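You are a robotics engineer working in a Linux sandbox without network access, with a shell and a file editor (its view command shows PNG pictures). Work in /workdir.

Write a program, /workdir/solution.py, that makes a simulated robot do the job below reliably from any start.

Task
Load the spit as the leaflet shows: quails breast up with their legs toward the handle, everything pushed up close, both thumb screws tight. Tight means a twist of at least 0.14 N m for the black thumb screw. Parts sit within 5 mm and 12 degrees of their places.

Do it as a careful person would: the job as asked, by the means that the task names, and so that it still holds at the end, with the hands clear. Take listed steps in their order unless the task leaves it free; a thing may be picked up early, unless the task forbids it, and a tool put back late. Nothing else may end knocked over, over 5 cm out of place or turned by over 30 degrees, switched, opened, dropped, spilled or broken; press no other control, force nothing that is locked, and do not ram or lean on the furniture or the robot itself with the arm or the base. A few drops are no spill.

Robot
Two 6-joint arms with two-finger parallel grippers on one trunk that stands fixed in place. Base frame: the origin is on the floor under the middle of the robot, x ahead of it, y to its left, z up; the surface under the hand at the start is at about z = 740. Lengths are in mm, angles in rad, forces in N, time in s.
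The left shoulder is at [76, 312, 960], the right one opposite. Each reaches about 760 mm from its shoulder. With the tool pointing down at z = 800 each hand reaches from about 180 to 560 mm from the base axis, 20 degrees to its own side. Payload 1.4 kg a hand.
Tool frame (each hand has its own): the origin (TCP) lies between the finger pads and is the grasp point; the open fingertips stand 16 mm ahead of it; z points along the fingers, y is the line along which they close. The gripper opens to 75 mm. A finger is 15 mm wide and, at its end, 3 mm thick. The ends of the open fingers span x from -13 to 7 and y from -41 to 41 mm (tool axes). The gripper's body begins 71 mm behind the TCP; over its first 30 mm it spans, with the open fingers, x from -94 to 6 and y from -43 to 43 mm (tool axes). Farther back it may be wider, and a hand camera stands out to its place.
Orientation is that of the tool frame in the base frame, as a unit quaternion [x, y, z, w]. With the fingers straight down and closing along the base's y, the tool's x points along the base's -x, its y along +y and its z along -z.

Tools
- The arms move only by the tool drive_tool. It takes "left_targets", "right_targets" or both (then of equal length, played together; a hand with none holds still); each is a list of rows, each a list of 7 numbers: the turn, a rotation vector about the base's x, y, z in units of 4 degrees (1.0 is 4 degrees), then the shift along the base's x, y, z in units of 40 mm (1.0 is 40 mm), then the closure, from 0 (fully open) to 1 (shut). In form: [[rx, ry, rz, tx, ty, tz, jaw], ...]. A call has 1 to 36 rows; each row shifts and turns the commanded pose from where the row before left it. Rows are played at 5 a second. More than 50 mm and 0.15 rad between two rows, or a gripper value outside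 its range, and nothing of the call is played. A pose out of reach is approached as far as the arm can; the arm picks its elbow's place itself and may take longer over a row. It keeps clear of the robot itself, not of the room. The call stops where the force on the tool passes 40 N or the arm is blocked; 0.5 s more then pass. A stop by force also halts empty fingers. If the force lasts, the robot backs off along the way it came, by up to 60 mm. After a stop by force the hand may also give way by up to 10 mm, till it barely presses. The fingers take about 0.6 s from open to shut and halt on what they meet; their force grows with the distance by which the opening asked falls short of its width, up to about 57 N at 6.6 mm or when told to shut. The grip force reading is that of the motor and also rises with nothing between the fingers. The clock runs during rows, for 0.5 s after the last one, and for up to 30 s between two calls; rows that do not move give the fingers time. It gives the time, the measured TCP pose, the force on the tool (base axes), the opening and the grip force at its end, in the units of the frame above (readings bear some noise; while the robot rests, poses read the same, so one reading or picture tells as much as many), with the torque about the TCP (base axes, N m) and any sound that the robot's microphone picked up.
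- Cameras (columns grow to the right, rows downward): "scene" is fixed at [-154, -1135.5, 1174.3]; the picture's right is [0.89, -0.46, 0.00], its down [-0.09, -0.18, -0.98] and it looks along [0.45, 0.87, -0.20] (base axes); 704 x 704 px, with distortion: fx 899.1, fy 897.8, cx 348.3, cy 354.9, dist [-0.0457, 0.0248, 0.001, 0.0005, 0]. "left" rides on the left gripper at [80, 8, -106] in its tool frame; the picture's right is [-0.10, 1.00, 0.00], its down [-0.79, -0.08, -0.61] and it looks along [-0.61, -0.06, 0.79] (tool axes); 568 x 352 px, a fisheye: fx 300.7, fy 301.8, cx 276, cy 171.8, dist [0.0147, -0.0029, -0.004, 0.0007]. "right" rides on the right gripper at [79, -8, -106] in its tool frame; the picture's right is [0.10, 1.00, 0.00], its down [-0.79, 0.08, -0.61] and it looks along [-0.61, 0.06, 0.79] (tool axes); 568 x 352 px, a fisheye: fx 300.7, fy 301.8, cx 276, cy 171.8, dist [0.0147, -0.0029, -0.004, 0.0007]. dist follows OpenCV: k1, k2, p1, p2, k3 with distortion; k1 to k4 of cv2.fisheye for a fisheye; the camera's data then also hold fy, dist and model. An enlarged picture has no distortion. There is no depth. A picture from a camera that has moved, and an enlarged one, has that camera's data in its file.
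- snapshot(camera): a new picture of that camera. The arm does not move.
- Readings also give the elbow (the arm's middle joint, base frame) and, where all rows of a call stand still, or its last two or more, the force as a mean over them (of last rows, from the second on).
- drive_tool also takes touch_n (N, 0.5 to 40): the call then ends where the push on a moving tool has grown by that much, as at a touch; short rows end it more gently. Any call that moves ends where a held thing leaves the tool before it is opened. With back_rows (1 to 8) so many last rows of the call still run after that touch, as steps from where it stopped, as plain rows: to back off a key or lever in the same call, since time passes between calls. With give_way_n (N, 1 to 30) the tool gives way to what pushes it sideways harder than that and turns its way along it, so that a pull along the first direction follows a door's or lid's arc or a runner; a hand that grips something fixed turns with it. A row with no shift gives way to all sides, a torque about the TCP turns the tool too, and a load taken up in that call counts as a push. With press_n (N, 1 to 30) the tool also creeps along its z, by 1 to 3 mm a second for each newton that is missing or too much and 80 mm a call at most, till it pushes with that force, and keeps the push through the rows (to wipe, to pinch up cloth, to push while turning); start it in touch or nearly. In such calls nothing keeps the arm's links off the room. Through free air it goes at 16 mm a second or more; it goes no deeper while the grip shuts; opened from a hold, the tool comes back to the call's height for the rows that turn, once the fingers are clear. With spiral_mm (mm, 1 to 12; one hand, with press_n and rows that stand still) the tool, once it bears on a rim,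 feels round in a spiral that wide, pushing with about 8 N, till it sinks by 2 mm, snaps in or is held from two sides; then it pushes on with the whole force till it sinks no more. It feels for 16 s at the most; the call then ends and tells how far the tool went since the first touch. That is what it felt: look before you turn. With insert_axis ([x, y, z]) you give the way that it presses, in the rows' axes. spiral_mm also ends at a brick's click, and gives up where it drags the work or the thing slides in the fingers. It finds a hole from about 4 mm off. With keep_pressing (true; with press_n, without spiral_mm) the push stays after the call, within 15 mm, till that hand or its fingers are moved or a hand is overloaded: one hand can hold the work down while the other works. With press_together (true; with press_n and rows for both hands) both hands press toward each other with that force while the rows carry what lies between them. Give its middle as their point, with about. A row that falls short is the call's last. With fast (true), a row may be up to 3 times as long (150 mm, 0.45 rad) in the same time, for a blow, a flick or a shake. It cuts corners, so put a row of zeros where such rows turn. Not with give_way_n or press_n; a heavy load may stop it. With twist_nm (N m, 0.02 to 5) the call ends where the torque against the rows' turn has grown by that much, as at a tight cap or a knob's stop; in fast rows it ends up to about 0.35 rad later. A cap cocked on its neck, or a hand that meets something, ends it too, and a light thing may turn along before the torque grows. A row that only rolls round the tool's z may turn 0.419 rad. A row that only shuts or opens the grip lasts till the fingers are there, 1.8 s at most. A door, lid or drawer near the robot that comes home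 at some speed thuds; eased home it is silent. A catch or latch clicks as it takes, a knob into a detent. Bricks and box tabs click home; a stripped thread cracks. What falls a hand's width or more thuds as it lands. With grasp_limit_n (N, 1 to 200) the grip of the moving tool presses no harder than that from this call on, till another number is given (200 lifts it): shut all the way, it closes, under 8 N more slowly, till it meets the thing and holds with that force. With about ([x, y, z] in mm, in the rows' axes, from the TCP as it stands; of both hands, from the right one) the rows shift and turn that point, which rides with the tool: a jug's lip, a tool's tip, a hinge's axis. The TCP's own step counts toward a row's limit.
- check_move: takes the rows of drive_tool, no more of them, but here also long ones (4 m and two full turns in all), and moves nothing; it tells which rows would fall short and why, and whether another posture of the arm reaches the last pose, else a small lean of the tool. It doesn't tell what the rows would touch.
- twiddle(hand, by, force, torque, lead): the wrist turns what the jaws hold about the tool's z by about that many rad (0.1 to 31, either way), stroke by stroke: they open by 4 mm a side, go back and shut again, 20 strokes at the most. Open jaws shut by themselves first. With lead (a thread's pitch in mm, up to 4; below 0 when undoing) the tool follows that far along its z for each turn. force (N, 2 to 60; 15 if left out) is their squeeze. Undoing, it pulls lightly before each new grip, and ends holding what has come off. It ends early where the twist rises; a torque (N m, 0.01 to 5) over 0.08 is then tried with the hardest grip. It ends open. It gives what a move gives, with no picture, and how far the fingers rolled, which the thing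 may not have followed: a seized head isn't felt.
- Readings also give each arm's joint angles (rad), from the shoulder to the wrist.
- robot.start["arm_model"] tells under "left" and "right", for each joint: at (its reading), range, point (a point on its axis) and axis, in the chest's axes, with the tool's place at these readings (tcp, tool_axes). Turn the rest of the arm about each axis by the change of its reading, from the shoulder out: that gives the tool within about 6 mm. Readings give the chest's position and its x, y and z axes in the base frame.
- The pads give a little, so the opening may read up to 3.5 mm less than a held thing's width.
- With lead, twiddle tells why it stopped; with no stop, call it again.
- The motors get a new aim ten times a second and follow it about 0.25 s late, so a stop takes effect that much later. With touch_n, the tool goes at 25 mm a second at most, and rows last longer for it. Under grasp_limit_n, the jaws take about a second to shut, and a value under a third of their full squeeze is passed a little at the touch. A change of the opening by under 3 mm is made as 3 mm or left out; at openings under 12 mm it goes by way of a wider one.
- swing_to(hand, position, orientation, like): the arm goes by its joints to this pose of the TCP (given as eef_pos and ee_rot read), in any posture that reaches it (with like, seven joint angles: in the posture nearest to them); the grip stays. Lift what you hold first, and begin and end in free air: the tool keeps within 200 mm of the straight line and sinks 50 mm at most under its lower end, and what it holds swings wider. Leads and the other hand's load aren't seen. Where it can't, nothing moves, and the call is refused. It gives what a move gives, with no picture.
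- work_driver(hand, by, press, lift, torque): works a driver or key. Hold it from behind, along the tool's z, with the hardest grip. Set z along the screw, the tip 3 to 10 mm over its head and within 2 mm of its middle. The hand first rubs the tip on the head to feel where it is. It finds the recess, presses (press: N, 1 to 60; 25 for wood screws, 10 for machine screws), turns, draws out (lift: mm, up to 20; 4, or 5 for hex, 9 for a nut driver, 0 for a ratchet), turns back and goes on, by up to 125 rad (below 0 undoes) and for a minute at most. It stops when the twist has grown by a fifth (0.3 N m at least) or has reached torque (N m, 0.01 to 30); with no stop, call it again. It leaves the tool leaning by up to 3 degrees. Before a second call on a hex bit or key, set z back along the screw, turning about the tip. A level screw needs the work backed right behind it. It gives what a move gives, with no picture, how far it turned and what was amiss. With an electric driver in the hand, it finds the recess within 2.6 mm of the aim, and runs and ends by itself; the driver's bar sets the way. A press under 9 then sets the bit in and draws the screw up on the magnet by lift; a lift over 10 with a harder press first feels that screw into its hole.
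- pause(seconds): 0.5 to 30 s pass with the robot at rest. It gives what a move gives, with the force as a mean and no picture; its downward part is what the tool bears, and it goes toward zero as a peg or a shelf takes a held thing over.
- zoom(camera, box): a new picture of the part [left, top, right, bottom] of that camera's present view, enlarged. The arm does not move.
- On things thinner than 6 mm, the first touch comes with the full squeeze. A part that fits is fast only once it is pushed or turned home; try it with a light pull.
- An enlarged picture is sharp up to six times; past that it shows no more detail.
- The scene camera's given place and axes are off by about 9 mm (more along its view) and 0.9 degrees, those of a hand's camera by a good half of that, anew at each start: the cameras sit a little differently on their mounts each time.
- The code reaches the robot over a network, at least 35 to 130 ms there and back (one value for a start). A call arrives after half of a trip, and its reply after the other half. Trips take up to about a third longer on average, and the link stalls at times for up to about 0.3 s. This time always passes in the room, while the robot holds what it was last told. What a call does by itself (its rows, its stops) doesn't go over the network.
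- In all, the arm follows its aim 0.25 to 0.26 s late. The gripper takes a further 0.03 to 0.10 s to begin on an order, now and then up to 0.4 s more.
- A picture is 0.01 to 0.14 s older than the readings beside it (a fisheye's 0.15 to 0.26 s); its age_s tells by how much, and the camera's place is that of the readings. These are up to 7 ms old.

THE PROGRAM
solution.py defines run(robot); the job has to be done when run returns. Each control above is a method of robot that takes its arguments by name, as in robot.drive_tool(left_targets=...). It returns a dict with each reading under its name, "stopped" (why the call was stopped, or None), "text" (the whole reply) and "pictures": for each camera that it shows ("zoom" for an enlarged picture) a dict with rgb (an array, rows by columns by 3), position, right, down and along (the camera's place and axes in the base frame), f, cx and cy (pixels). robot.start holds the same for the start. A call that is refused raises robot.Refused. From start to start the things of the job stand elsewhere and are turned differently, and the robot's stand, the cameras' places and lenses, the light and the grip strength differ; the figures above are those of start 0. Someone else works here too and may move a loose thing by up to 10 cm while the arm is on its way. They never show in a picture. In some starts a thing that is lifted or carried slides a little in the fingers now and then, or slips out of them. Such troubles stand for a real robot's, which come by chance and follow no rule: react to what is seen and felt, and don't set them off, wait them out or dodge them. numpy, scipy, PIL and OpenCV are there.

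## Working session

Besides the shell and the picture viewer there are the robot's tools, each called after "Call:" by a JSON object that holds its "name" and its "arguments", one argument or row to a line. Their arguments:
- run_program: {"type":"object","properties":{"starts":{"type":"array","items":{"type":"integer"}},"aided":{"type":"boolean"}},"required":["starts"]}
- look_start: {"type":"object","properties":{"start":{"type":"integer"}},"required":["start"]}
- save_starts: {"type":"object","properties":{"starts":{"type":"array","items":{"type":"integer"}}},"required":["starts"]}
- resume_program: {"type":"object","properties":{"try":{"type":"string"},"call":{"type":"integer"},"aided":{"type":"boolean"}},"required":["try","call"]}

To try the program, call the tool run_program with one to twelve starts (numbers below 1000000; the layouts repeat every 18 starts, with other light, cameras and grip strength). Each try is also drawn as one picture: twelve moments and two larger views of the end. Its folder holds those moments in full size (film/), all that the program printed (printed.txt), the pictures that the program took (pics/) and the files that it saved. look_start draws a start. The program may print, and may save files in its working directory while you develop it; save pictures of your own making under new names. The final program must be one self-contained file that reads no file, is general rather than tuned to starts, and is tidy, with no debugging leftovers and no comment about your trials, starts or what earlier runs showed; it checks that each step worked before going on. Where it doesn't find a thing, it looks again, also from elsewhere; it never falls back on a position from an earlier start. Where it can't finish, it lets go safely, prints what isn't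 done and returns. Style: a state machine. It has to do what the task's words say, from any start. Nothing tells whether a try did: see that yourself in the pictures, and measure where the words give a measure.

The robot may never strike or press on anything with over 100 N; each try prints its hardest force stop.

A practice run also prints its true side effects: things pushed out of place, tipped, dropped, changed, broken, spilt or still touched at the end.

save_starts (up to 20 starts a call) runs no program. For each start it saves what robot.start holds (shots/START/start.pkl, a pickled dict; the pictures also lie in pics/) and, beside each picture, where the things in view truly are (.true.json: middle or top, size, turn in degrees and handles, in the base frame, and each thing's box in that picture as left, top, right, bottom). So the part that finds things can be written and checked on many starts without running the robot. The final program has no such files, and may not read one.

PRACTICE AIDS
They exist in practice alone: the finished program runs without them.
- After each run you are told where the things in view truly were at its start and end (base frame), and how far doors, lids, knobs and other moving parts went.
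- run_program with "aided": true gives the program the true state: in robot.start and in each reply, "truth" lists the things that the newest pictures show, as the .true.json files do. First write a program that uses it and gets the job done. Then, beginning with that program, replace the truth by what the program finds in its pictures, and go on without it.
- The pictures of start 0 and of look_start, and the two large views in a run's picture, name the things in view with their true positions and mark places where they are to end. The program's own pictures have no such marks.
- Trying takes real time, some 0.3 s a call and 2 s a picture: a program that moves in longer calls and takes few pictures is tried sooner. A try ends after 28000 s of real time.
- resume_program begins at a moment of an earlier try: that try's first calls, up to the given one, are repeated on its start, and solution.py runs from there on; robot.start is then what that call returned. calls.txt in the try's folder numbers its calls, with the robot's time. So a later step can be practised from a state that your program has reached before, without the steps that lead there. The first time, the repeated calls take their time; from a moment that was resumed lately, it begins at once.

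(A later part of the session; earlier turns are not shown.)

```bash
cd /workdir && sed -i 's/^Loader.rod_error=.*/&\nLoader.fit_handle=lambda j,s,v,r:(j.slot(s),.9)/' mock.py && (timeout 300 python mock.py 0 5 > m1.txt 2>&1 &) ; cat src/j_scan.py src/i_hands.py
```

```text
# ---------------------------------------------------------------------------
# Finding things: a map of the table made from many wide views
# ---------------------------------------------------------------------------
class Map:
    """The table from above. tint: brightness, red against green and green against blue, all against the table's."""
    STEP, CORNER, SIZE = 2.0, np.array([180.0, -720.0]), (350, 720)

    def __init__(self, views, border=None):
        self.views = views
        self.places = self.CORNER + self.STEP * np.stack(np.indices(self.SIZE), -1)
        points = np.dstack([self.places, np.full(self.SIZE, TABLE + 8)])
        layers = np.full((*self.SIZE, 4, len(views)), 255, np.uint8)
        for k, view in enumerate(views):
            near = norm(points - view.eye) < 600
            pixels = np.full((*self.SIZE, 2), -1.0)
            pixels[near] = view.project(points[near])
            edges = norm(view.slopes(1.0))
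            edges = cv2.GaussianBlur(np.clip(edges - 2.5 * np.median(edges), 0, 0.08), (0, 0), 2.5)
            shown = view.shows(pixels)
            layers[shown, :, k] = sample(np.dstack([view.rgb, 2500 * edges]), pixels)[shown].round()
        layers.sort(kind="stable")
        count = (layers[..., 3:, :] < 255).sum(-1, keepdims=True)
        known = count[..., 0, 0] >= 2
        middle = np.take_along_axis(layers, np.maximum(count - 1, 0) // 2, -1)[..., 0].astype(np.float32)
        tint, central = tint_of(middle[..., :3]), known & (np.abs(self.places - (480, 0)) < (120, 500)).all(-1)
        self.tint = (tint - np.median(tint[central if border is None else known], axis=0)) * known[..., None]
        self.edges = np.minimum(middle[..., 3] / 100, 1) * known
        self.border = self.table_border(known) if border is None else border
        self.open = self.footprint([self.border[:, 0]], 12)
        self.edges *= cv2.erode(self.open, np.ones((25, 25), np.uint8), borderValue=0)

    def table_border(self, known):
        plain = known & (self.edges < 0.2) & (self.tint[..., 1:].sum(-1) < 0.27) & (self.tint[..., 0] > -0.55)
        labels = cv2.connectedComponents(cv2.erode(plain.astype(np.uint8), np.ones((7, 7), np.uint8)))[1]
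        return cv2.convexHull(self.places[labels == np.bincount(labels[labels > 0]).argmax()].astype(np.float32))

    def footprint(self, outlines, grow=0.0, corner=CORNER, size=SIZE, filled=True):
        mask = np.zeros(size, np.uint8)
        for outline in outlines:
            hull = cv2.convexHull(np.rint((outline[:, 1::-1] - corner[::-1]) / self.STEP).astype(np.int32))
            cv2.fillConvexPoly(mask, hull, int(filled))
            cv2.polylines(mask, [hull], True, 1, 1 + int(2 * grow / self.STEP))
        return mask.astype(np.float32)

    def likeness(self, tint, spread):
        """Where the map has about a tint, near edges."""
        return np.exp(-0.5 * norm((self.tint - tint) / spread) ** 2) * np.minimum(8 * cv2.blur(self.edges, (21, 21)), 1)

    def strike_out(self, thing):
        """Takes a thing out of the search; of one that parts may lie on, only its edge."""
        if thing.name == "leaflet":
            self.open *= 1 - self.footprint([apply(thing.T, [(-210, 0, 0), (210, 0, 0), (290, 400, 0), (-290, 400, 0)])], 10)
        elif thing.name in ("stand", "holder", "tray"):
            self.edges *= 1 - self.footprint([apply(thing.T, thing.shape.pieces[0])], 9, filled=False)
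        elif thing.low[2] < TABLE + 25:
            self.open *= 1 - self.footprint([apply(thing.T, piece) for piece in thing.shape.pieces], 8)

    def spots(self, score, pieces, yaws, contrast=1.0, least=0.1, apart=30):
        """Yields level poses at which the pieces cover much of a score and their surroundings little, best first."""
        half = int((max(norm(piece[:, :2]).max() for piece in pieces) + 14) / self.STEP)
        window = np.full(2, -half * self.STEP), (2 * half + 1,) * 2
        best, which = np.zeros(self.SIZE, np.float32), np.zeros(self.SIZE)
        for yaw in yaws:
            inner, outer = (self.footprint([piece @ turn(yaw * EZ).T for piece in pieces], grow, *window) for grow in (0, 12))
            kernel = inner / inner.sum() - contrast * (outer - inner) / (outer - inner).sum()
            response = cv2.filter2D(score.astype(np.float32), -1, kernel, borderType=cv2.BORDER_CONSTANT)
            best, which = np.maximum(best, response), np.where(response > best, yaw, which)
        while (best * self.open).max() > least:
            peak = np.unravel_index((best * self.open).argmax(), self.SIZE)
            best[norm(self.places - self.places[peak]) < apart] = 0
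            yield pose(turn(which[peak] * EZ), np.r_[self.places[peak], TABLE])

    def spots_of(self, name):
        """Yields the likely places of a part that has a colour of its own; without a name, of anything with edges."""
        if name in ("quail", "handle"):
            return self.spots(self.likeness(*TINTS[name]), kind_of(name).shape.pieces, HALF_CIRCLE[::5], 0.7, 0.12, 40)
        score, contrast = (self.likeness(*TINTS[name]), 0.7) if name else (self.edges * self.open, 0.4)
        return self.spots(score, upright(lathe([(0, 12)])), [0.0], contrast, 0.12, 22)

    def views_at(self, point, count):
        """The nearest views that show a point."""
        return sorted((view for view in self.views if view.shows(view.project(point[None]), 12)[0]),
                      key=lambda view: norm(view.eye - point))[:count]


TINTS = {"stand": ((-0.69, -0.21, 0.02), (0.25, 0.08, 0.08)), "holder": ((0, -0.43, -0.25), (0.3, 0.15, 0.12)),
         "bearing": ((-0.3, 0.16, 0.56), (0.35, 0.12, 0.2)), "handle": ((-0.34, 0.26, 0.21), (0.25, 0.09, 0.09)),
         "quail": ((0.1, 0.1, 0.035), (0.2, 0.035, 0.04)), "screw": ((-0.9, 0, 0), (0.35, 0.09, 0.09))}
HALF_CIRCLE = np.arange(60) * np.pi / 60
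TO_THE_RIGHT = np.arange(-12, 13) * 0.04 - np.pi / 2


def find_stand(chart):
    for spot in chart.spots(chart.likeness(*TINTS["stand"]), STAND.pieces[:1], TO_THE_RIGHT[9:16]):
        T, found = search(STAND, swung(shifted(spot, ROD_HEIGHT * EZ), EZ, np.arange(-3, 4) * 0.04), grid([30, 14, 16]),
                          chart.views_at(spot[:3, 3], 10), (0.02, 0.02, 0.05, 8, 8, 8), spans=(5, 4, 3, 2))
        if found > 0.35:
            return T
    raise Missing("the stand is not seen")


def find_furniture(chart, rod):
    """The leaflet, the holder and the tray, as far as they are in view."""
    brightness = cv2.blur(chart.tint[..., 0], (5, 15))
    brightening = np.clip((np.roll(brightness, -11, 0) - np.roll(brightness, 11, 0)) / 0.25, 0, 1) * chart.edges
    things = []
    for name, shape, height, score, pieces, yaws in (
            ("leaflet", LEAFLET, 0, brightening * (chart.places[..., 0] > rod.place[0] - 40),
             [block((-210, -1, 0), (210, 1, 0)).reshape(-1, 3)], TO_THE_RIGHT),
            ("holder", HOLDER, 9, chart.likeness(*TINTS["holder"]), HOLDER.pieces, HALF_CIRCLE),
            ("tray", TRAY, 7, chart.edges, TRAY.pieces[1:], HALF_CIRCLE)):
        for spot in itertools.islice(chart.spots(score * chart.open, pieces, yaws, 0.2, 0.5), 1):
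            T, _ = search(shape, swung(shifted(spot, height * EZ), EZ, (0, -0.025, 0.025)), grid([12, 12, 0]),
                          chart.views_at(spot[:3, 3], 14), (0.005, 0.005, 0.04, 8, 8, 1.5), 1, spans=(5, 4, 3, 2))
            things.append(Thing(name, shape, T))
            chart.strike_out(things[-1])
    return things


def levelling(points):
    """The move of the frame that brings points, which lie on the table, to the table's height."""
    middle = np.mean(points, 0)
    rows, heights = np.c_[np.ones(len(points)), (points - middle)[:, :2]], points[:, 2] - TABLE
    plane = np.array([np.median(heights), 0, 0])
    for scale in (6, 3, 2, 2):
        weighted = rows.T / (1 + ((heights - rows @ plane) / scale) ** 2) ** 2
        plane = np.linalg.solve(weighted @ rows + np.diag([0, 1, 1]) / 0.012 ** 2, weighted @ heights)
    return shifted(turned(np.eye(4), np.array([-plane[2], plane[1], 0]), middle), -plane[0] * EZ)


PARTS = collections.Counter({"quail": 3, "handle": 1, "bearing": 1, "screw": 2, "end fork": 2, "double fork": 2})


class Finder(Hands):
    """Finding the spit and its parts."""

    def __init__(self, robot):
        super().__init__(robot)
        self.rod = self.length = None

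    def move_frame(self, move, views=()):
        for view in views:
            view.T = move @ view.T
        for thing in self.world.things[1:]:
            thing.put(move @ thing.T)
        for arm in self.arms:
            arm.base = move @ arm.base

    def look_round(self):
        """Calibrates the arms and finds the stand; returns the views."""
        self.world, self.rod = World(), None
        for arm in self.arms:
            arm.regain_aim()
        shots = survey(self.arms)
        calibrate(self.arms, shots)
        views = [shot[3] for shot in shots]
        T = find_stand(Map(views))
        self.rod = Thing("rod", ROD, T)
        self.world.things += [Thing("stand", STAND, T), self.rod]
        self.move_frame(levelling(apply(T, [-ROD_HEIGHT * EZ])), views)
        return views

    def level(self):
        """Sets the frame level with the table that the parts lie on."""
        feet = [thing.place - (kind_of(thing.name).rests[0][2, 3] + 4 * (thing.name == "quail")) * EZ
                for thing in self.world.named(*PARTS)]
        self.move_frame(levelling(np.array(feet + [self.rod.place - ROD_HEIGHT * EZ])))

    def look_again(self):
        """Looks over the whole table for the parts that are not where they were thought to be."""
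        for arm in self.arms:
            self.use(arm, FULL_OPENING)
        for arm in self.arms:
            self.world.travel(arm, SURVEY_JOINTS[0])
        self.take_stock(self.chart_table([shot[3] for shot in survey(self.arms)]))
        self.upset.update(self.lacking())

    def look_near(self, place):
        """Looks round a place for the parts that are not where they were thought to be."""
        arm, point, views = self.nearest_arm(place), np.r_[place[:2], TABLE + 15], []
        self.use(arm, FULL_OPENING)
        for _ in range(5):
            self.world.travel(arm, self.world.viewpoint(arm, point, (), [unit(point - view.eye) for view in views], 240))
            views.append(arm.snapshot())
        chart = self.chart(views, self.world.border)
        chart.open *= norm(chart.places - place[:2]) < 170
        self.take_stock(chart, trusting=True)
        self.upset.update(self.lacking())

    def chart(self, views, border=None):
        tall = [thing for thing in self.world.things[1:] if thing.high[2] > TABLE + 75 and thing.name != "leaflet"]
        for view in views:
            view.cover(tall, TABLE + 25)
        return Map(views, border)

    def chart_table(self, views):
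        """Maps the whole table and places the furniture on it."""
        chart, world = self.chart(views), self.world
        world.border = chart.border
        world.things = [thing for thing in world.things if thing.name not in ("leaflet", "holder", "tray")]
        world.things += find_furniture(chart, self.rod)
        return chart

    def take_stock(self, chart, trusting=False):
        """Forgets the parts that have gone from their places, and finds those that are lacking.

        If trusting, a clear fit to the map's views will do for a part with a colour of its own.
        Any other find is checked from close by."""
        world, doubtful = self.world, []
        for thing in self.on_table():
            near = world.screen(chart.views_at(thing.place, 7), thing.place, 50, [thing])
            if len(near) > 3 and locate_lying(thing.name, [thing.T], grid([4, 4, 0]), near, False)[1] < 0.28:
                world.things.remove(thing)
        for thing in world.things[1:]:
            chart.strike_out(thing)
        holes = [holder.T @ pose(None, x * EX) for holder in world.named("holder") for x in (-28, 28)]
        for name in ("quail", "handle", "bearing", "screw", None):
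            spots = itertools.islice(chart.spots_of(name), PARTS[name] + 2 if name else 12)
            for spot in itertools.chain(holes * (name == "screw"), spots):
                names = [lacking for lacking in self.lacking() if name in (lacking, None)]
                near = chart.views_at(spot[:3, 3], 7)
                if names and len(near) > 2:
                    found, thing = self.identify(spot[:3, 3], names, near, 1)
                    if found > 0.45:
                        chart.strike_out(thing)
                    if trusting and name and found > 0.48 + 0.06 * (name == "screw"):
                        world.things.append(thing)
                    else:
                        doubtful.append((found + 0.1 * bool(name), thing.place if found > 0.4 else spot[:3, 3]))
        tried = []
        for _, place in sorted(doubtful, key=lambda entry: -entry[0]):
            place, names = np.r_[place[:2], TABLE], self.lacking()
            known = tried + [thing.place for thing in self.on_table()]
            if names and len(tried) < 3 + 2 * len(names) + len(known) * trusting and \
                    all(norm((place - other)[:2]) > 24 for other in known):
                tried.append(place)
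                names = sorted(set(names + FORKS * any(name in FORKS for name in names)))
                with contextlib.suppress(Trouble):
                    views = self.close_views(place + 16 * EZ, 150, 3)
                    found, thing = self.identify(place, names, views, 2)
                    if is_there(thing, found, views):
                        world.things.append(thing)

    def on_table(self):
        return [thing for thing in self.world.named(*PARTS) if thing.low[2] < TABLE + 25]

    def lacking(self):
        return list(PARTS - collections.Counter(thing.name for thing in self.world.things))

    def identify(self, spot, names, views, oddest):
        """The named part that fits best near a spot and is not known yet, after the share of its edges found."""
        fits = []
        for name in names:
            found, T = fit_at_spot(name, spot, self.world.screen(views, spot, 70), min(self.upset[name], oddest))
            thing = Thing(name, kind_of(name).shape, T)
            new = all(norm(thing.place - other.place) > 15 for other in self.on_table())
            free = thing.low[2] > TABLE - 11 and self.world.gap([thing], self.world.named("holder"), 1.0) > -8
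            fits.append((found * (new and free), thing))
        return max(fits, key=lambda entry: entry[0])

    def measure_rod(self):
        stand, = self.world.named("stand")
        ends = []
        for arm, shape, s, size, reach in ((self.arms[0], COLLAR, 0, 110, [8, 8, 6]),
                                           (self.arms[1], ROD_END, ROD_LENGTH, 130, [26, 14, 8])):
            guess = self.rod.T @ pose(None, s * EX)
            for sure in (0.35, 0.32, 0.28):
                views = self.close_views(apply(guess, (-15 if s else 10, 0, 0)), size, 3, [self.rod], arm)
                T, found = search(shape, [guess], grid(reach), views, (0.02, 0.01, 0.03, 8, 8, 8))
                if found > sure:
                    break
            else:
                raise Trouble("the rod is not seen clearly")
            ends.append(T[:3, 3])
        along = unit(ends[1] - ends[0])
        self.length = norm(ends[1] - ends[0])
        self.rod.put(pose(axes_from(np.cross(EZ, along), np.cross(along, np.cross(EZ, along))), ends[0]))
        stand.put(self.rod.T)


# ---------------------------------------------------------------------------
# Handling parts
# ---------------------------------------------------------------------------
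class Hands:
    """Taking, checking and putting down parts. upset: for each kind of part, how oddly it may lie."""

    def __init__(self, robot):
        self.arms = left, right = Arm(robot, "left", 1), Arm(robot, "right", -1)
        left.partner, right.partner = right, left
        self.world = World()
        self.upset = collections.Counter(["screw"])

    def use(self, arm, opening=None):
        """Gets the other arm out of the way and sets the fingers, at a place where they have room for it."""
        if norm(arm.partner.q - PARKED) > 0.2:
            self.world.beside(arm).travel(arm.partner, PARKED)
        if opening is not None and abs(opening - arm.opening) > 1:
            if any(self.world.arm_gap(arm, arm.q, 2.0, width) < 2 for width in np.linspace(arm.width, opening, 4)[1:]):
                self.world.travel(arm, READY)
            arm.set_fingers(opening, grasp_limit_n=20)

    def nearest_arm(self, point):
        return self.arms[0 if point[1] > 0 else 1]

    def go(self, arm, tool):
        q = arm.reach(tool, 0.04)
        if q is None:
            raise Trouble("the %s arm does not reach where it has to go" % arm.name)
        self.world.travel(arm, q)

    def close_views(self, point, size, count, target=(), arm=None, wishes=None):
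        """Enlarged views of a point from several sides."""
        arm, views = arm or self.nearest_arm(point), []
        self.use(arm, FULL_OPENING)
        for wish in wishes or [None] * count:
            lines = [unit(point - view.eye) for view in views]
            self.world.travel(arm, self.world.viewpoint(arm, point, target, lines, wish=wish))
            views.append(arm.zoom(point, size))
        return views

    def views_of(self, thing, count):
        views = self.close_views(thing.place, view_size(thing), count, [thing])
        return self.world.screen(views, thing.place, view_size(thing) / 2, [thing])

    def observe(self, thing, count=2):
        """Measures a part that lies on the table."""
        name, views, toppled = thing.name, self.views_of(thing, count), is_toppled(thing)
        T, found = locate_lying(name, swung(thing.T, EZ, (0, -0.12, 0.12, -0.25, 0.25)), grid([12, 12, 6]), views, toppled)
        if found < kind_of(name).sure + 0.1:
            found, T = max((found, T), fit_at_spot(name, np.r_[thing.place[:2], TABLE], views, 1),
                           key=lambda result: result[0])
        if name == "quail" or (name == "handle" and wrong_way_round(T, views)):
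            other = locate_lying(name, swung(T @ HALF_TURN, EZ, (0, -0.12, 0.12)), grid([16, 16, 4]), views, toppled)
            T, found = other if name == "handle" or other[1] > found + 0.06 else (T, found)
        if found < kind_of(name).sure:
            raise Missing("the %s is not where it was" % name)
        error = T[2, 3] - settled(name, T)[2, 3]
        sight = np.mean([unit(T[:3, 3] - view.eye) for view in views], 0)  # A false height comes of a false distance.
        thing.put(shifted(T, 0.6 * error * sight / max(-sight[2], 0.5) * (abs(error) < 8 and name not in ("quail", "screw"))))
        if can_roll(thing):
            self.check_bore(thing, views)

    def check_bore(self, thing, views):
        """The outside of a handle or a bearing does not tell how its square bore lies; a look into its end does."""
        fits = bore_fits(thing, views)
        if np.max(fits, initial=0) < 0.5:
            with contextlib.suppress(Trouble):
                mouth = max(mouths_of(thing), key=lambda T: T[0, 0])
                fits += bore_fits(thing, self.close_views(mouth[:3, 3], 70, 1, [thing], wishes=[unit(mouth[:3, 0] - 0.7 * EZ)]))
        if sum(other - same for same, other in fits) > 0.2:
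            thing.put(thing.T @ rolled(np.pi / 4))

    def last_look(self, arm, thing):
        """The pose of a part as seen by the hand that is about to touch it, if that hand can see it."""
        view, = self.world.screen([arm.zoom(thing.place, view_size(thing))], thing.place, 50, [thing])
        whole, _ = thing.shape.outline(apply(inverse(thing.T), view.eye))
        if len(edges_in_view(thing.shape, thing.T, view)[0]) < 0.2 * len(whole):
            return thing.T
        sight = unit(thing.place - view.eye)
        level = unit(np.cross(sight, EZ))
        other = np.cross(level, sight) * [2.2, 2.2, 1]  # The part's height is known better than its place.
        shifts = grid([7, 7, 0], 1.0) @ [level, other / (other @ np.cross(level, sight)), sight]
        T, found = locate(thing.name, swung(thing.T, EZ, (0, -0.08, 0.08)), shifts, [view], (0.03, 0.03, 0.05, 1.5, 1.5, 1.2))
        if found < 0.85 * kind_of(thing.name).sure:
            self.world.bad_poses.append(backed(arm.tool, -APPROACH))
            raise Missing("the %s is not where it was" % thing.name)
        return T

    def take(self, arm, thing, option, look=True):
        """Shuts the fingers on a part, after a last look at it from close by."""
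        self.use(arm, min(option.width + option.spare, FULL_OPENING))
        self.go(arm, backed(thing.T @ option.T, APPROACH))
        T = self.last_look(arm, thing) if look else thing.T
        goal = T @ option.T
        arm.glide(backed(goal, 12))
        arm.settle(backed(goal, 12), 1.8, 2, [goal[:3, 2]])
        arm.glide(goal, 5)
        if arm.settle(goal, 1.2, 3) > 3 and arm.settle(goal, 2.0, 3) > 4:
            raise self.world.failure(goal, "the fingers do not get round the %s" % thing.name)
        grasp, slack = inverse(T) @ arm.tool, 10.5 if thing.name == "quail" else 2.5
        arm.set_fingers(0, grasp_limit_n=kind_of(thing.name).squeeze)
        if not max(option.width - slack - option.give, 1.2) < arm.width < option.width + slack:
            raise self.world.failure(goal, "the fingers did not get hold of the %s" % thing.name)
        arm.held, arm.grasp, arm.held_width, arm.taken_at = thing, grasp, arm.width, None

    def lift(self, arm, thing, option):
        """Takes a part and raises it, or draws it out where there is no room above."""
        self.take(arm, thing, option)
        back = -APPROACH * arm.tool[:3, 2]

        def room(shift):
            pieces = [piece for share in (0.5, 1) for piece in hand_at(shifted(arm.tool, share * shift), arm.width)]
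            return self.world.gap(pieces + [Thing("", thing.shape, shifted(arm.held_pose, shift))], (thing,), 4.0)

        arm.taken_at = arm.tool, max((24 * EZ, 14 * EZ + back / 2, back), key=room)
        arm.withdraw(arm.taken_at[1])

    def drag(self, arm, thing, tool, shift):
        """Draws a part along the table under the tips of the shut fingers."""
        tips, push = apply(tool, 16 * EZ), np.r_[0, 0, 0, -3 * EZ]
        self.use(arm, 0)
        self.go(arm, shifted(tool, 6 * EZ))
        above = shifted(tool, apply(self.last_look(arm, thing) @ inverse(thing.T), tips) - tips + 6 * EZ)
        if arm.settle(above, 1.5, 4) > 5:
            raise self.world.failure(tool, "the fingers do not get over the %s" % thing.name)
        if arm.slide(above, -EZ, 14.5, 2.0, 5) > 13:
            raise self.world.failure(tool, "the fingers do not touch the %s" % thing.name)
        start = arm.tool
        arm.follow([arm.q], load=push)
        arm.glide(shifted(start, shift), 8, load=push)
        thing.put(dragged(thing, difference(arm.tool, start)[3:] * [1, 1, 0]))
        arm.follow([arm.q], load=np.zeros(6))
        arm.withdraw(10 * EZ)

    def view_of_hold(self, arm, centre=(0, 0, 0)):
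        """An enlarged view of the held part, round a point in its frame."""
        thing, place = arm.held, apply(arm.held_pose, centre)
        return self.world.screen([arm.zoom(place, view_size(thing) + 25)], place, 50, [thing, *self.world.named("rod")])[0]

    def check_hold(self, arm, centre=(0, 0, 0)):
        """Measures how the held part sits in the fingers; returns the view."""
        view, name = self.view_of_hold(arm, centre), arm.held.name
        tool, soft, sure = arm.tool, name == "quail", kind_of(name).sure
        tips, spread = apply(tool, (0, 0, 8)), (0.05, 0.06, 0.08, 3, 3, 3) if soft else (0.05, 0.05, 0.05, 1.5, 1.5, 1.5)

        def slipped(slides, pitches, yaws, shifts):
            guesses = [shifted(T, slide * tool[:3, 2]) for pitched in swung(arm.held_pose, tool[:3, 1], pitches, tips)
                       for T in swung(pitched, tool[:3, 2], yaws, tips) for slide in slides]
            return locate(name, guesses, shifts @ tool[:3, :3].T, [view], spread)

        if soft:
            little = (0, 5), (0,), (0, -0.1, 0.1, -0.2, 0.2), grid([5, 6, 0], 1.0)
            much = (2, 10, 18), (0, -0.15, 0.15, -0.3, 0.3), (0, -0.15, 0.15), grid([12, 5, 0], 1.5)
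        else:
            little, much = ((0,), (0,), (0,), grid([2, 0, 2], 1.0)), ((0,), np.arange(-4, 5) * 0.1, (0,), grid([9, 3, 6], 1.5))
        T, found = slipped(*little)
        if found < sure + 0.11:
            wider = slipped(*much)
            T, found = wider if wider[1] > found + 0.07 else (T, found)
        if found < (1.1 if soft else 0.6) * sure:
            raise Trouble("the %s does not sit in the fingers as it should" % name)
        nearer = 0.03 * soft * (view.eye - T[:3, 3])  # From close by a quail looks a little smaller than its model.
        arm.grasp = inverse(shifted(T, nearer)) @ tool
        return view

    def let_go(self, arm, spare):
        """Opens the fingers, at first only so far that the part settles between them, and draws the hand back."""
        thing, width = arm.held, arm.width
        arm.relax()
        thing.put(arm.held_pose)
        arm.held = None
        if spare > 10:
            arm.set_fingers(width + 4.5)
        arm.set_fingers(min(width + spare, FULL_OPENING))
        arm.withdraw(-35 * arm.tool[:3, 2])

    def put_down(self, arm, tool, way_out=22 * EZ, doubt=0.0):
        """Brings the hand to about a pose, against way_out, until its load touches the table; then lets go."""
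        thing, out = arm.held, unit(way_out)
        tool = shifted(tool, max(TABLE - 3 - apply(tool @ inverse(arm.grasp), thing.shape.corners)[:, 2].min(), 0) * EZ)
        self.go(arm, shifted(tool, way_out))
        start = shifted(tool, (7 + doubt) * out)
        arm.glide(start)
        arm.settle(start, 2.0, 1)
        arm.slide(start, -out, 9 + doubt, 1.0, 5)
        self.let_go(arm, 10)
        thing.put(settled(thing.name, thing.T))
```

```bash
cd /workdir && cat src/g_parts.py src/h_plans.py
```

```text
# ---------------------------------------------------------------------------
# The parts and the ways to hold them
# ---------------------------------------------------------------------------
Grip = collections.namedtuple("Grip", "T width cost spare give", defaults=(18.0, 0.0))
Grip.__doc__ = """T: the tool's pose in the part's frame; spare: how much wider than the part the fingers open;
give: how much narrower the part gets as the fingers turn it square to them."""
Hold = collections.namedtuple("Hold", "middle axis round width cost")
Hold.__doc__ = """A place to grip: the fingers close along the axis, or across it where the place is round."""
Kind = collections.namedtuple("Kind", "shape rests half squeeze sure alike holds mounts")
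Kind.__doc__ = """rests: its poses on a table, the usual one first; half: half its length on the rod; sure: the share
of its edges that tells it is there; alike: turns that leave it the same; mounts: grips for putting it on the spit."""
UNTURNED, HALF_TURN = np.eye(4), pose(turn(np.pi * EZ))
QUARTER_ROLLS = [pose(turn(k * np.pi / 2 * EX)) for k in range(4)]
SCREW_REACH, BOSS_TOP, APPROACH = 34.0, 21.0, 30.0
FORKS = ["end fork", "double fork"]


def grip(closing, approach, depth, width, cost=0.0, through=(0, 0, 0)):
    """The fingertips end depth mm past the point through."""
    R = axes_from(closing, approach)
    return Grip(pose(R, through + (depth - 16) * R[:, 2]), width, cost)


def corner_grips(width, tines=True):
    """The fingers close along the rod, above it and on the robot's side of it, clear of the rod and the tines."""
    found = []
    for tilt in (0.3, 0.42, 0.54, 0.66, 0.76, 0.9, 1.05):
        approach = np.array([0, np.sin(tilt), -np.cos(tilt)])
        depth = max(5.2 * (np.sin(tilt) + np.cos(tilt)) + 0.5, tines * (10.5 * np.sin(tilt) + 2.3))
        found.append(grip(-EX, approach, -depth, width, abs(tilt - 0.5), 2 * np.cross(-EX, approach)))
    return found


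def side_grips(width, depth, rolls, through, spare=18.0):
    """The fingers close across the rod; way -1 has the camera on the stand's side."""
    return [grip(turn(roll * EX) @ EY * -way, turn(roll * EX) @ turn(lean * EY) @ -EZ, depth, width,
                 min(roll, 0.8) + abs(lean) + 0.1 * way, through)._replace(spare=spare)
            for way in (1, -1) for roll in rolls for lean in (0.0, 0.3, -0.3, 0.6)]


def fingertips(name):
    """Shut fingers that push on the back of a part with their tips."""
    options = []
    for option in corner_grips(0, name != "bearing"):
        T = backed(shifted(option.T, (kind_of(name).half + 3.2) * EX), -9 if name == "handle" else 0)
        options.append(option._replace(T=turned(T, -0.22 * T[:3, 0], apply(T, (0, 0, 16))), spare=0))
    return options


def knob_grip(tilt):
    """In the screw's frame: the fingers hold the knob and lean by tilt from the screw's axis."""
    return grip(-EY, np.cos(tilt) * EX - np.sin(tilt) * EZ, 5, 24.5, 0.5 * tilt)


def standing(knob, azimuth):
    """Pose of an upright screw whose knob grips point toward the azimuth."""
    back = -np.array([np.cos(azimuth), np.sin(azimuth), 0.0])
    return pose(np.c_[-EZ, np.cross(back, -EZ), back], knob)


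def fork_holds(length, tine_places):
    """Across a fork's block, along it at its middle or at a corner, and on a tine."""
    return ([Hold((0, 0, 0), EY, False, 28, 0), Hold((0, 0, 0), EX, False, length, 0.2)] +
            [Hold((0, y, z), EX, False, length, 0.6) for y in (-9, 9) for z in (-7.5, 7.5)] +
            [Hold((x, y, 0), EX, True, 3, 2.5) for x in tine_places for y in (-10.5, 10.5)])


def resting(height, vector=(0, 0, 0)):
    return pose(turn(vector), height * EZ)


@functools.cache
def kind_of(name):
    middle, flips, square_turn = (0, 0, 0), (UNTURNED, HALF_TURN), np.pi / 2
    if name == "bearing":
        return Kind(BEARING, [resting(15), resting(15, np.pi / 4 * EX), resting(12, square_turn * EY)], 12, 30, 0.45,
                    [a @ b for a in QUARTER_ROLLS for b in flips],
                    [Hold(middle, EX, False, 24, 0), Hold(middle, EX, True, 30, 0.3)], corner_grips(24, False))
    if name == "end fork":
        return Kind(END_FORK, [resting(11), resting(14, square_turn * EX), resting(14, -square_turn * EX),
                               resting(11, -square_turn * EY), resting(21, np.pi * EX),
                               pose(turn(0.42 * EY) @ turn(np.pi * EX), 22 * EZ)],
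                    11, 40, 0.45, [UNTURNED],
                    fork_holds(22, (26, 36)) + [Hold((0, 0, 17), EZ, True, 14, 1.0), Hold((21, 0, 0), EY, False, 24, 1.2)],
                    corner_grips(22))
    if name == "double fork":
        return Kind(DOUBLE_FORK, [resting(11), resting(14, square_turn * EX)], 7, 40, 0.45,
                    [a @ b for a in QUARTER_ROLLS[::2] for b in flips],
                    fork_holds(14, (-32, -22, 22, 32)) + [Hold((x, 0, 0), EY, False, 24, 1.2) for x in (-19, 19)] +
                    [Hold(middle, EZ, False, 22, 0.1)],
                    corner_grips(14))
    if name == "handle":
        return Kind(HANDLE, [resting(13.3), resting(13.3, np.pi / 4 * EX)], 50, 50, 0.35, QUARTER_ROLLS,
                    [Hold((x, 0, 0), EX, True, 27, abs(x) / 35) for x in (0, -20, 20, -38, 38)],
                    side_grips(27, 7, (0.0, np.pi / 4, square_turn), (8, 0, 0)))
    if name == "quail":
        sides = [resting(height, pitch * EY) @ rolled(way * roll) for way in (1, -1)
                 for height, roll, pitch in ((28, 1.08, 0), (29, 1.85, -0.17), (31, 2.55, 0))]
        return Kind(QUAIL, [resting(21.5), *sides, resting(31, np.pi * EX)], 47, 16, 0.38, [UNTURNED],
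                    [Hold((-6, 0, 1), EY, False, 54, 0), Hold((-6, 0, 5), EX, True, 54, 1.0)],
                    side_grips(56, 13, (0.0, 0.2, 0.35), (-4, 0, 4)) + side_grips(56, 7, (0.42,), (-4, 0, 5), 14) +
                    side_grips(56, 13, (0.55, 0.7, 0.85), (4, 0, 4)))
    return Kind(SCREW, [resting(12.3), resting(13.8, 0.35 * EY), resting(34, square_turn * EY),
                        resting(7, -square_turn * EY)], 0, 14, 0.45, [pose(turn(k * np.pi / 6 * EX)) for k in range(12)],
                [Hold(middle, EX, True, 24.5, 0), Hold(middle, EX, False, 14, 0.8), Hold((18, 0, 0), EX, True, 11, 0.8)],
                [knob_grip(tilt) for tilt in (0.3, 0.55, 0.8, 0.95, 1.1)])


def present_rest(name, T):
    """The rest, turned as the part is, into which it comes when it is let go at T."""
    kind = kind_of(name)
    return max((rest @ alike for rest in kind.rests for alike in kind.alike), key=lambda rest: rest[2, :3] @ T[2, :3])


def next_rests(thing):
    """How a part is to be laid: in its usual way or, if it lies upside down, first on its side."""
    rests = kind_of(thing.name).rests
    if thing.name in ("quail", "end fork") and thing.T[2, 2] < -0.5:
        return [rest for rest in rests if abs(rest[2, 1]) > 0.85]
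    return [present_rest(thing.name, thing.T)] if thing.name == "handle" else rests[:2 if thing.name == "bearing" else 1]


def is_toppled(thing):
    return all(thing.T[2, :3] @ (rest @ alike)[2, :3] < 0.9
               for rest in next_rests(thing) for alike in kind_of(thing.name).alike)


def view_size(thing):
    return 45 + (thing.shape.high - thing.shape.low).max()


def locate(name, guesses, shifts, views, spread):
    """The pose of a part near one of the guesses, and the share of its edges that were found."""
    best_of, spans = (5, (5, 5, 4, 4, 3, 3, 2.5, 2.5, 2, 2, 1.5, 1.2)) if name == "quail" else (3, (3, 2.5, 1.8, 1.2, 0.8))
    return search(kind_of(name).shape, guesses, shifts, views, spread, best_of, spans=spans,
                  view_slack=0.9 if len(views) > 1 else 0.05)


def locate_across(thing, view, reach):
    """Locates a part in one view, up to reach mm across the line of sight from where it is thought to be."""
    sight = unit(thing.place - view.eye)
    level = unit(np.cross(sight, EZ))
    shifts = grid([reach, reach, 0], 0.8) @ [level, np.cross(level, sight), sight]
    rolls, spread = ((0,), (0.01, 0.02, 0.02)) if thing.name == "screw" else ((0, -0.05, 0.05), (0.05, 0.01, 0.04))
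    return locate(thing.name, swung(thing.T, thing.T[:3, 0], rolls), shifts, [view], spread + (2, 2, 2))


def tint_of(colours):
    """Brightness, red against green and green against blue."""
    return np.log(colours + 25.0) @ np.array([[1 / 3, 1, 0], [1 / 3, -1, 1], [1 / 3, 0, -1]])


def is_black(T, views):
    """Whether the views show black, against the table, where a screw at T would have its knob."""
    tints = []
    for view in views:
        whole = tint_of(view.rgb[::8, ::8].reshape(-1, 3))
        hue = np.abs(whole[:, 1:]).max(1)
        plain = whole[hue <= max(0.2, np.percentile(hue, 20))]
        knob = tint_of(sample(view.rgb, view.project(apply(T, grid([4, 6, 6])))))
        tints.append(np.median(knob, 0) - np.median(plain[plain[:, 0] >= np.median(plain[:, 0])], 0))
    return (np.abs(np.median(tints, 0) - (-1.3, 0, 0)) < (0.75, 0.1, 0.12)).all()


def locate_lying(name, guesses, shifts, views, toppled):
    """Locates a part on the table, which may stray only a little from level."""
    roll = {"screw": 0.01, "bearing": 0.2, "handle": 0.2}.get(name, 0.2 if toppled else 0.03)
    T, found = locate(name, guesses, shifts, views, (roll, 0.1 if toppled or name == "screw" else 0.03, 0.1, 5, 5, 5))
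    return T, found * (name != "screw" or is_black(T, views))


def leaning_poses(name):
    """Poses of a part that has one end on the table and leans on something."""
    kind, poses = kind_of(name), []
    for rest, pitch in itertools.product(kind.rests[:2], np.r_[1:7, -6:0] * np.pi / 12):
        T = pose(turn(pitch * EY) @ rest[:3, :3])
        if all(T[2, :3] @ (other @ alike)[2, :3] < 0.99 for other in poses + kind.rests for alike in kind.alike):
            poses.append(shifted(T, -apply(T, kind.shape.corners)[:, 2].min() * EZ))
    return poses


def fit_at_spot(name, spot, views, upset):
    """Share of edges found and pose of the best fit of a part near a spot.

    If upset is 1 the part may lie any way up; from 2 on it may also lean, which takes a clearer fit."""
    kind, fits = kind_of(name), []
    shifts = grid([18, 18, 12]) + 4 * EZ if name == "screw" else grid([18 if name == "bearing" else 30] * 2 + [10])
    for level in range(min(upset, 2) + 1):
        if not any(found > kind.sure + 0.2 for found, _ in fits):
            rests = leaning_poses(name) if level == 2 else kind.rests[1:] if level else kind.rests[:1]
            guesses = [pose(turn(yaw * EZ), spot) @ rest for rest in rests for yaw in np.arange(24) * np.pi / 12]
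            rough = locate_lying(name, guesses, shifts, views, level > 0)
            fine = locate_lying(name, swung(rough[0], EZ, np.arange(-3, 4) * 0.05), grid([8, 8, 4]), views, level > 0)
            fits += [(found - 0.08 * (level == 2), T) for T, found in (rough, fine)]
    return max(fits, key=lambda result: result[0])


def is_there(thing, found, views):
    """Whether a fit to close views tells that a part is there. Any long edge passes for a fork's tines,
    so a fork's block has to show by itself, unless the whole fit is very good."""
    if thing.name not in FORKS or not 0.44 < found < 0.58:
        return found > max(kind_of(thing.name).sure, 0.42 * (thing.name == "handle"))
    body = Shape([thing.shape.pieces[0].reshape(2, 4, 3)])
    return np.mean([fit(body, locate_across(thing, view, 5)[0], [view], (0.01, 0.01, 0.01, 0.3, 0.3, 0.3),
                        spans=(1.2, 0.8), view_slack=0.05)[1] for view in views]) > (0.42 if found < 0.51 else 0.3)


def wrong_way_round(T, views):
    """Whether a handle at T would have its steel end where the views show wood."""
    redder = 0.0
    for view in views:
        facing = 13 * unit(apply(inverse(T), view.eye) * [0, 1, 1])
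        pixels = view.project(apply(T, facing + np.outer([-45, -42, -39, 37, 40, 43], EX)))
        redness = np.log(sample(view.rgb, pixels) + 25.0) @ [1, 0, -1]
        redder += (np.median(redness[:3]) - np.median(redness[3:])) * view.shows(pixels).all()
    return redder > 0.1


def mouths_of(thing):
    """Poses, facing inward, of the open ends of the square bore in a handle or a bearing."""
    flips = (UNTURNED, HALF_TURN) if thing.name == "bearing" else (UNTURNED,)
    return [thing.T @ flip @ pose(None, thing.shape.corners[:, 0].min() * EX) for flip in flips]


def bore_fits(thing, views):
    """For each view into a square bore: how well it fits as the thing is thought to lie, and rolled by an eighth."""
    return [[search(BORE, [T @ rolled(roll)], grid([0, 3, 3], 0.5) @ T[:3, :3].T, [view], (0.04, 0.01, 0.01, 1, 1, 1),
                    spans=(1.2, 0.8, 0.6), view_slack=0.05)[1] for roll in (0, np.pi / 4)]
            for T in mouths_of(thing) for view in views
            if unit(T[:3, 3] - view.eye) @ T[:3, 0] > 0.28 and view.shows(view.project(T[None, :3, 3]))[0]]


def settled(name, T):
    """The pose in which a part comes to rest on the table when it is let go at T."""
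    rest = present_rest(name, T)
    R = T[:3, :3] @ rest[:3, :3].T
    return pose(turn(np.arctan2(R[1, 0] - R[0, 1], R[0, 0] + R[1, 1]) * EZ), np.r_[T[:2, 3], TABLE]) @ rest


def can_roll(thing):
    return thing.name in ("bearing", "handle") and abs(thing.T[2, 0]) < 0.5


def dragged(thing, shift):
    """The pose of a part after its top is drawn along by a shift. A part that rolls goes half as far."""
    across = unit(np.cross(EZ, thing.T[:3, 0])) if can_roll(thing) else np.zeros(3)
    rolling = across * (across @ shift) / 2
    T = shifted(turned(thing.T, np.cross(EZ, rolling) / 14, thing.place), shift - rolling)
    return settled(thing.name, T) if can_roll(thing) else T


def swung(T, axis, angles, about=None):
    return [turned(T, angle * axis, T[:3, 3] if about is None else about) for angle in angles]


def rolled(angle):
    return pose(turn(angle * EX))


def backed(T, distance):
    return shifted(T, -distance * T[:3, 2])


# ---------------------------------------------------------------------------
# Choosing grips
# ---------------------------------------------------------------------------
Mount = collections.namedtuple("Mount", "arm grip flip")
Mount.__doc__ = """A grip in the part's frame with which an arm can put it on the spit, turned by flip."""
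Lay = collections.namedtuple("Lay", "cost rest T")
Lay.__doc__ = """A pose above the origin from which a part, when it is let go, tips into a rest."""
Take = collections.namedtuple("Take", "cost arm grip lays")
Take.__doc__ = """A grip for moving a part on the table, and the lays that it allows."""
Drag = collections.namedtuple("Drag", "cost arm tool shift")
Drag.__doc__ = """A pose of the shut fingers on top of a part, and the shift by which they draw it along the table."""


def grip_cost(world, arm, T, option, skip):
    """How awkward a grip on a thing at T is; infinite if it cannot be done."""
    tool = T @ option.T
    q = arm.reach(tool, 0.08)
    if q is None or tool[2, 2] > -0.33 or arm.reach(backed(tool, APPROACH), 0.08) is None:
        return np.inf
    opening = min(option.width + option.spare, FULL_OPENING)
    pieces = hand_at(tool, opening)
    low = min(piece.low[2] for piece in pieces) - TABLE
    pieces += [finger for width in np.arange(option.width, -1, -28) for finger in hand_at(tool, width)[:2]]
    gap = world.gap(pieces + hand_at(tool, 0)[:1], skip, 10.0) if low > 1.8 else low
    for distance in (APPROACH, APPROACH / 2):
        gap = world.gap(hand_at(backed(tool, distance), opening), skip, gap) if gap > 2.0 else gap
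    if gap <= 2.0:
        return np.inf
    return (option.cost + 0.15 * norm(q - READY) + 0.2 * (10 - gap) + 0.1 * max(6 - low, 0)
            + 1.5 * max(0.9 - q[2] + ELBOW_BEND, 0) + 2 * world.failures_near(tool))


def best_mount(world, thing, T, mounts):
    """The cheapest of the mounts by which the thing can be taken at T, after its cost."""
    options = [(grip_cost(world, mount.arm, T, mount.grip, (thing,)), mount) for mount in mounts]
    return min(options, key=lambda option: option[0], default=(np.inf, None))


def ways_to_lay(name, rests):
    kind = kind_of(name)
    angles = {"handle": (0.2,), "bearing": (0.2, 0.38), "quail": (0.3, 0.55)}.get(name, (0.25, 0.45))
    axes = {"handle": [EX], "bearing": [EY], "quail": [EX]}.get(name, [EX, EY])
    tips = [np.zeros(3)] + [way * angle * axis for way in (1, -1) for angle in angles for axis in axes]
    lays = []
    for rest, alike, tip in itertools.product(rests, kind.alike, tips):
        T = turned(rest @ alike, tip, rest[:3, 3])
        rise = np.subtract(*(apply(level, kind.shape.corners)[:, 2].min() for level in (rest, T)))
        lays.append(Lay(1.5 * norm(tip), rest, shifted(T, rise * EZ)))
    return lays


def tilt_cost(tilt):
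    return np.where(tilt < 1.22, 0.3 * tilt + 0.5 * tilt ** 2, np.inf)


@functools.cache
def hand_corners(opening):
    return np.concatenate([apply(piece.T, piece.shape.corners) for piece in hand_at(np.eye(4), opening)])


def lean_costs(heights, tool, opening, room):
    """How awkwardly a hand at a pose in a part's frame leans, for each row that gives heights above the table."""
    low = (apply(tool, hand_corners(round(opening))) @ heights[:, :3].T + heights[:, 3]).min(0)
    return np.where(low > room, tilt_cost(np.arccos(np.clip(-heights[:, :3] @ tool[:3, 2], -1, 1))), np.inf)


def fitted_grips(thing, hold, R, cost, spare=11.0):
    """Yields the grips with the tool's axes R whose pads both bear on the hold, the deepest first."""
    middle = apply(thing.T, hold.middle)
    x, y, z = ((apply(thing.T, thing.shape.points) - middle) @ R).T
    own = np.abs(y) < hold.width / 2 + 8
    for depth in (4,) if thing.name == "handle" else (9, 6.5, 4, 2, 0, -2, -4, -6):
        back, thick = (np.interp(depth - z, (0, 27, 49, 60), values) for values in ((-7, -34, -67, -96), (3, 8, 15, 21)))
        swept = (z < depth + 1.5) & (x < 6.5) & (x > back - 2)
        borne = y[own & (z < depth - 2.5) & (x < 3.5) & (x > back + 1)]
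        if not len(borne) or min(borne.max(), -borne.min()) < (0.46 * hold.width - 0.4 if hold.round else 0.4 * hold.width):
            return
        width, centre = np.ptp(y[swept & own]), (y[swept & own].max() + y[swept & own].min()) / 2
        tool = pose(R, middle + R @ (-2, centre, depth - 16))
        if width < min(FULL_OPENING - spare, hold.width + 4 if hold.round else np.inf) \
                and (np.abs(y - centre) - thick > (width + spare) / 2 + 2)[swept & ~own].all() \
                and apply(tool, hand_corners(round(width + spare)))[:, 2].min() > TABLE + 2.5:
            shallow = 0.06 * max(4 - depth, 0) + 0.2 * max(1 - depth, 0) * (thing.name == "screw")
            yield Grip(inverse(thing.T) @ tool, width, cost + shallow, spare, max(width - hold.width, 0))


def downward_directions(*flatter):
    for tilt in np.r_[np.arange(8) * 0.17, flatter]:
        count = max(1, int(np.sin(tilt) * 30))
        for azimuth in np.arange(count) * 2 * np.pi / count:
            yield np.array([np.sin(tilt) * np.cos(azimuth), np.sin(tilt) * np.sin(azimuth), -np.cos(tilt)])


def ways_to_take(world, arms, thing, rests):
    """Yields grips for moving a part, good ones first, with which it can be laid in one of the rests."""
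    lays, options, spins = ways_to_lay(thing.name, rests), [], np.arange(24)[:, None] * np.pi / 12
    heights, tipping = np.array([lay.T[2] for lay in lays]), np.array([lay.cost for lay in lays])
    into, now = inverse(thing.T), thing.T[2:3] - (0, 0, 0, TABLE)
    for hold, z in itertools.product(kind_of(thing.name).holds, downward_directions()):
        axis = thing.T[:3, :3] @ hold.axis
        across = unit(np.cross(z, axis + 1e-3 * EY))
        closings = across * np.cos(spins) + np.cross(z, across) * np.sin(spins)
        askew = (np.arcsin if hold.round else np.arccos)(np.minimum(np.abs(closings @ axis), 1))
        for k in np.flatnonzero(askew < (0.45 if hold.round or thing.name == "quail" else 0.8)):
            tool = pose(np.c_[np.cross(closings[k], z), closings[k], z], apply(thing.T, hold.middle) - 16 * z)
            leans = lean_costs(np.r_[now, heights], into @ tool, hold.width + 11, -3.0)
            lean = max(leans[0], (leans[1:] + tipping).min())
            options.append((hold.cost + 2.5 * askew[k] + 0.5 * abs(closings[k, 2]) + lean, hold, tool))
    for cost, hold, tool in sorted((option for option in options if np.isfinite(option[0])), key=lambda option: option[0]):
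        able = [arm for arm in arms if arm.reach(tool, 0.06) is not None]
        for option in fitted_grips(thing, hold, tool[:3, :3], cost) if able else ():
            costs = lean_costs(heights, option.T, option.width + option.spare, 2.5) + tipping
            fitting = [lays[k] for k in np.argsort(costs)[:4] if np.isfinite(costs[k])]
            if fitting:
                takes = [Take(grip_cost(world, arm, thing.T, option, (thing,)), arm, option, fitting) for arm in able]
                yield from (take for take in takes if np.isfinite(take.cost))
                break


def best_takes(world, arms, thing, rests):
    return sorted(itertools.islice(ways_to_take(world, arms, thing, rests), 24), key=lambda take: take.cost)[:8]


def takes_in_the_open(arms, thing):
    """The best grips for righting a toppled part if it lay on a bare table, turned this way or that."""
    poses = [pose(turn(yaw * EZ) @ thing.T[:3, :3], (420, 100, thing.place[2])) for yaw in np.arange(3) * 2.1]
    return [take for T in poses for take in best_takes(World(), arms, Thing(thing.name, thing.shape, T), next_rests(thing))[:2]]


def ways_to_drag(world, arms, thing, shifts, outward):
    """Yields ways to drag a part along the table by the first of the shifts that can be done."""
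    points, options = apply(thing.T, thing.shape.points), []
    tips = np.array([(x, y, 16) for x in (-5, 6.5) for y in (-3, 3)])
    offsets = np.outer((0, -20, 20, -38, 38), thing.T[:3, 0]) if thing.name == "handle" else np.outer((0, 6), outward)
    for spot in thing.place + offsets if shifts else ():
        spot[2] = points[norm((points - spot)[:, :2]) < 12, 2].max(initial=spot[2])
        for z, spin in itertools.product(downward_directions(1.27, 1.35), np.arange(20) * np.pi / 10):
            R = turn(spin * z) @ axes_from(EY, z)
            ends = tips @ R.T
            edge = np.r_[ends.mean(0)[:2] - 5 * z[:2], ends[:, 2].min()]
            cost = 0.05 * norm((spot - thing.place)[:2]) + 0.5 * z @ outward + 0.5 * (1 + z[2])
            options.append((cost, pose(R, spot - edge)))
    for cost, tool in sorted(options, key=lambda option: option[0]):
        able = [arm for arm in arms if arm.reach(tool, 0.12) is not None]
        if not able or min(piece.low[2] for piece in hand_at(tool, 0)) < TABLE + 8:
            continue
        gap = world.gap(hand_at(shifted(tool, 7 * EZ), 0) + hand_at(shifted(tool, -5 * EZ), 0), (thing,), 8.0)
        for shift in shifts if gap > 3 else ():
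            able_too = [arm for arm in able if arm.reach(shifted(tool, shift), 0.1) is not None]
            if able_too and all(world.gap(hand_at(shifted(tool, share * shift), 0) +
                                          [Thing("", thing.shape, shifted(thing.T, share * shift))], (thing,), 4.0) > 3
                                for share in np.linspace(1, 0, int(norm(shift) / 10), endpoint=False)):
                yield Drag(cost + 0.3 * (8 - gap) - 0.04 * shift @ outward + 2 * world.failures_near(tool),
                           able_too[0], tool, shift)
                break


def best_drag(world, arms, thing, shifts, outward):
    shifts = [shift for shift in shifts if world.margin(thing.place + shift) > min(norm(shift), 70)]
    drags = itertools.islice(ways_to_drag(world, arms, thing, shifts, outward), 20)
    return min(drags, key=lambda drag: drag.cost, default=None)


def rolling_shifts(thing, outward, least):
    """Shifts that roll a handle onto its next side and go outward by at least so many mm."""
    shift = 22 * unit(np.cross(EZ, thing.T[:3, 0]))
    return sorted((way for way in (shift, -shift) if way @ outward > least), key=lambda way: -way @ outward)


def outward_shifts(thing, outward, least):
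    """Shifts that take a part outward by at least so many mm; long ones, for a part that would roll, along its axis."""
    ways = [turn(angle * EZ) @ outward for angle in (0, 0.4, -0.4, 0.8, -0.8, 1.2, -1.2, 1.5, -1.5)]
    shifts = [length * way for way in ways for length in (90, 60, 35)
              if length * way @ outward > least and (not can_roll(thing) or abs(way @ thing.T[:3, 0]) > 0.75)]
    return shifts + (rolling_shifts(thing, outward, least) if thing.name == "handle" else [])


def lies_on_wrong_side(thing, mounts):
    """Whether a handle lies so that the table is in the way of all the mounts."""
    heights = settled(thing.name, thing.T)[2:3] - (0, 0, 0, TABLE)
    return thing.name == "handle" and bool(mounts) and \
        all(np.isinf(lean_costs(heights, mount.grip.T, mount.grip.width + mount.grip.spare, 1.8)[0]) for mount in mounts)


def free_places(world, thing, rest, near):
    """Yields level poses at which a part lies free on the table, first those near a point and not before a far part."""
    far = [other.place[:2] for other in world.named(*PARTS)
           if other is not thing and other.place[0] > 550 and other.low[2] < TABLE + 15]
    for x, y in sorted(itertools.product(range(260, 631, 35), range(-515, 516, 35)),
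                       key=lambda spot: norm(spot - near) + 150 * any(norm(spot - place) < 150 for place in far)):
        for yaw in np.arange(12) * np.pi / 6 if world.margin((x, y)) > 55 else ():
            place = pose(turn(yaw * EZ), (x, y, TABLE))
            if world.gap([Thing("", thing.shape, place @ rest)], (thing,), 20.0) >= 20:
                yield place


def plan_transfer(world, later, takes, thing, mounts):
    """One of the takes, and a pose to let go at, from which the thing comes to lie where a mount can take it.

    later is the world as it will be by then."""
    best, least = (np.inf, None, None), min(take.cost + take.grip.cost for take in takes)
    handy = np.array([400, 150 * np.mean([mount.arm.side for mount in mounts])])
    for count, place in enumerate(free_places(later, thing, takes[0].lays[0].rest, handy)):
        if best[0] < least + 2 + 0.004 * count:
            break
        afterwards = {}
        for take, lay in ((take, lay) for take in takes for lay in take.lays):
            if id(lay.rest) not in afterwards:
                afterwards[id(lay.rest)] = min(best_mount(later, thing, place @ lay.rest, mounts)[0], 8.0)
            cost = afterwards[id(lay.rest)] + take.cost + lay.cost
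            if cost + take.grip.cost < best[0]:
                cost += grip_cost(world, take.arm, place @ lay.T, take.grip, (thing,))
                best = min(best, (cost, take, place @ lay.T), key=lambda entry: entry[0])
    if best[1] is None:
        raise Trouble("there is no place to lay the %s" % thing.name)
    return best[1:]
```

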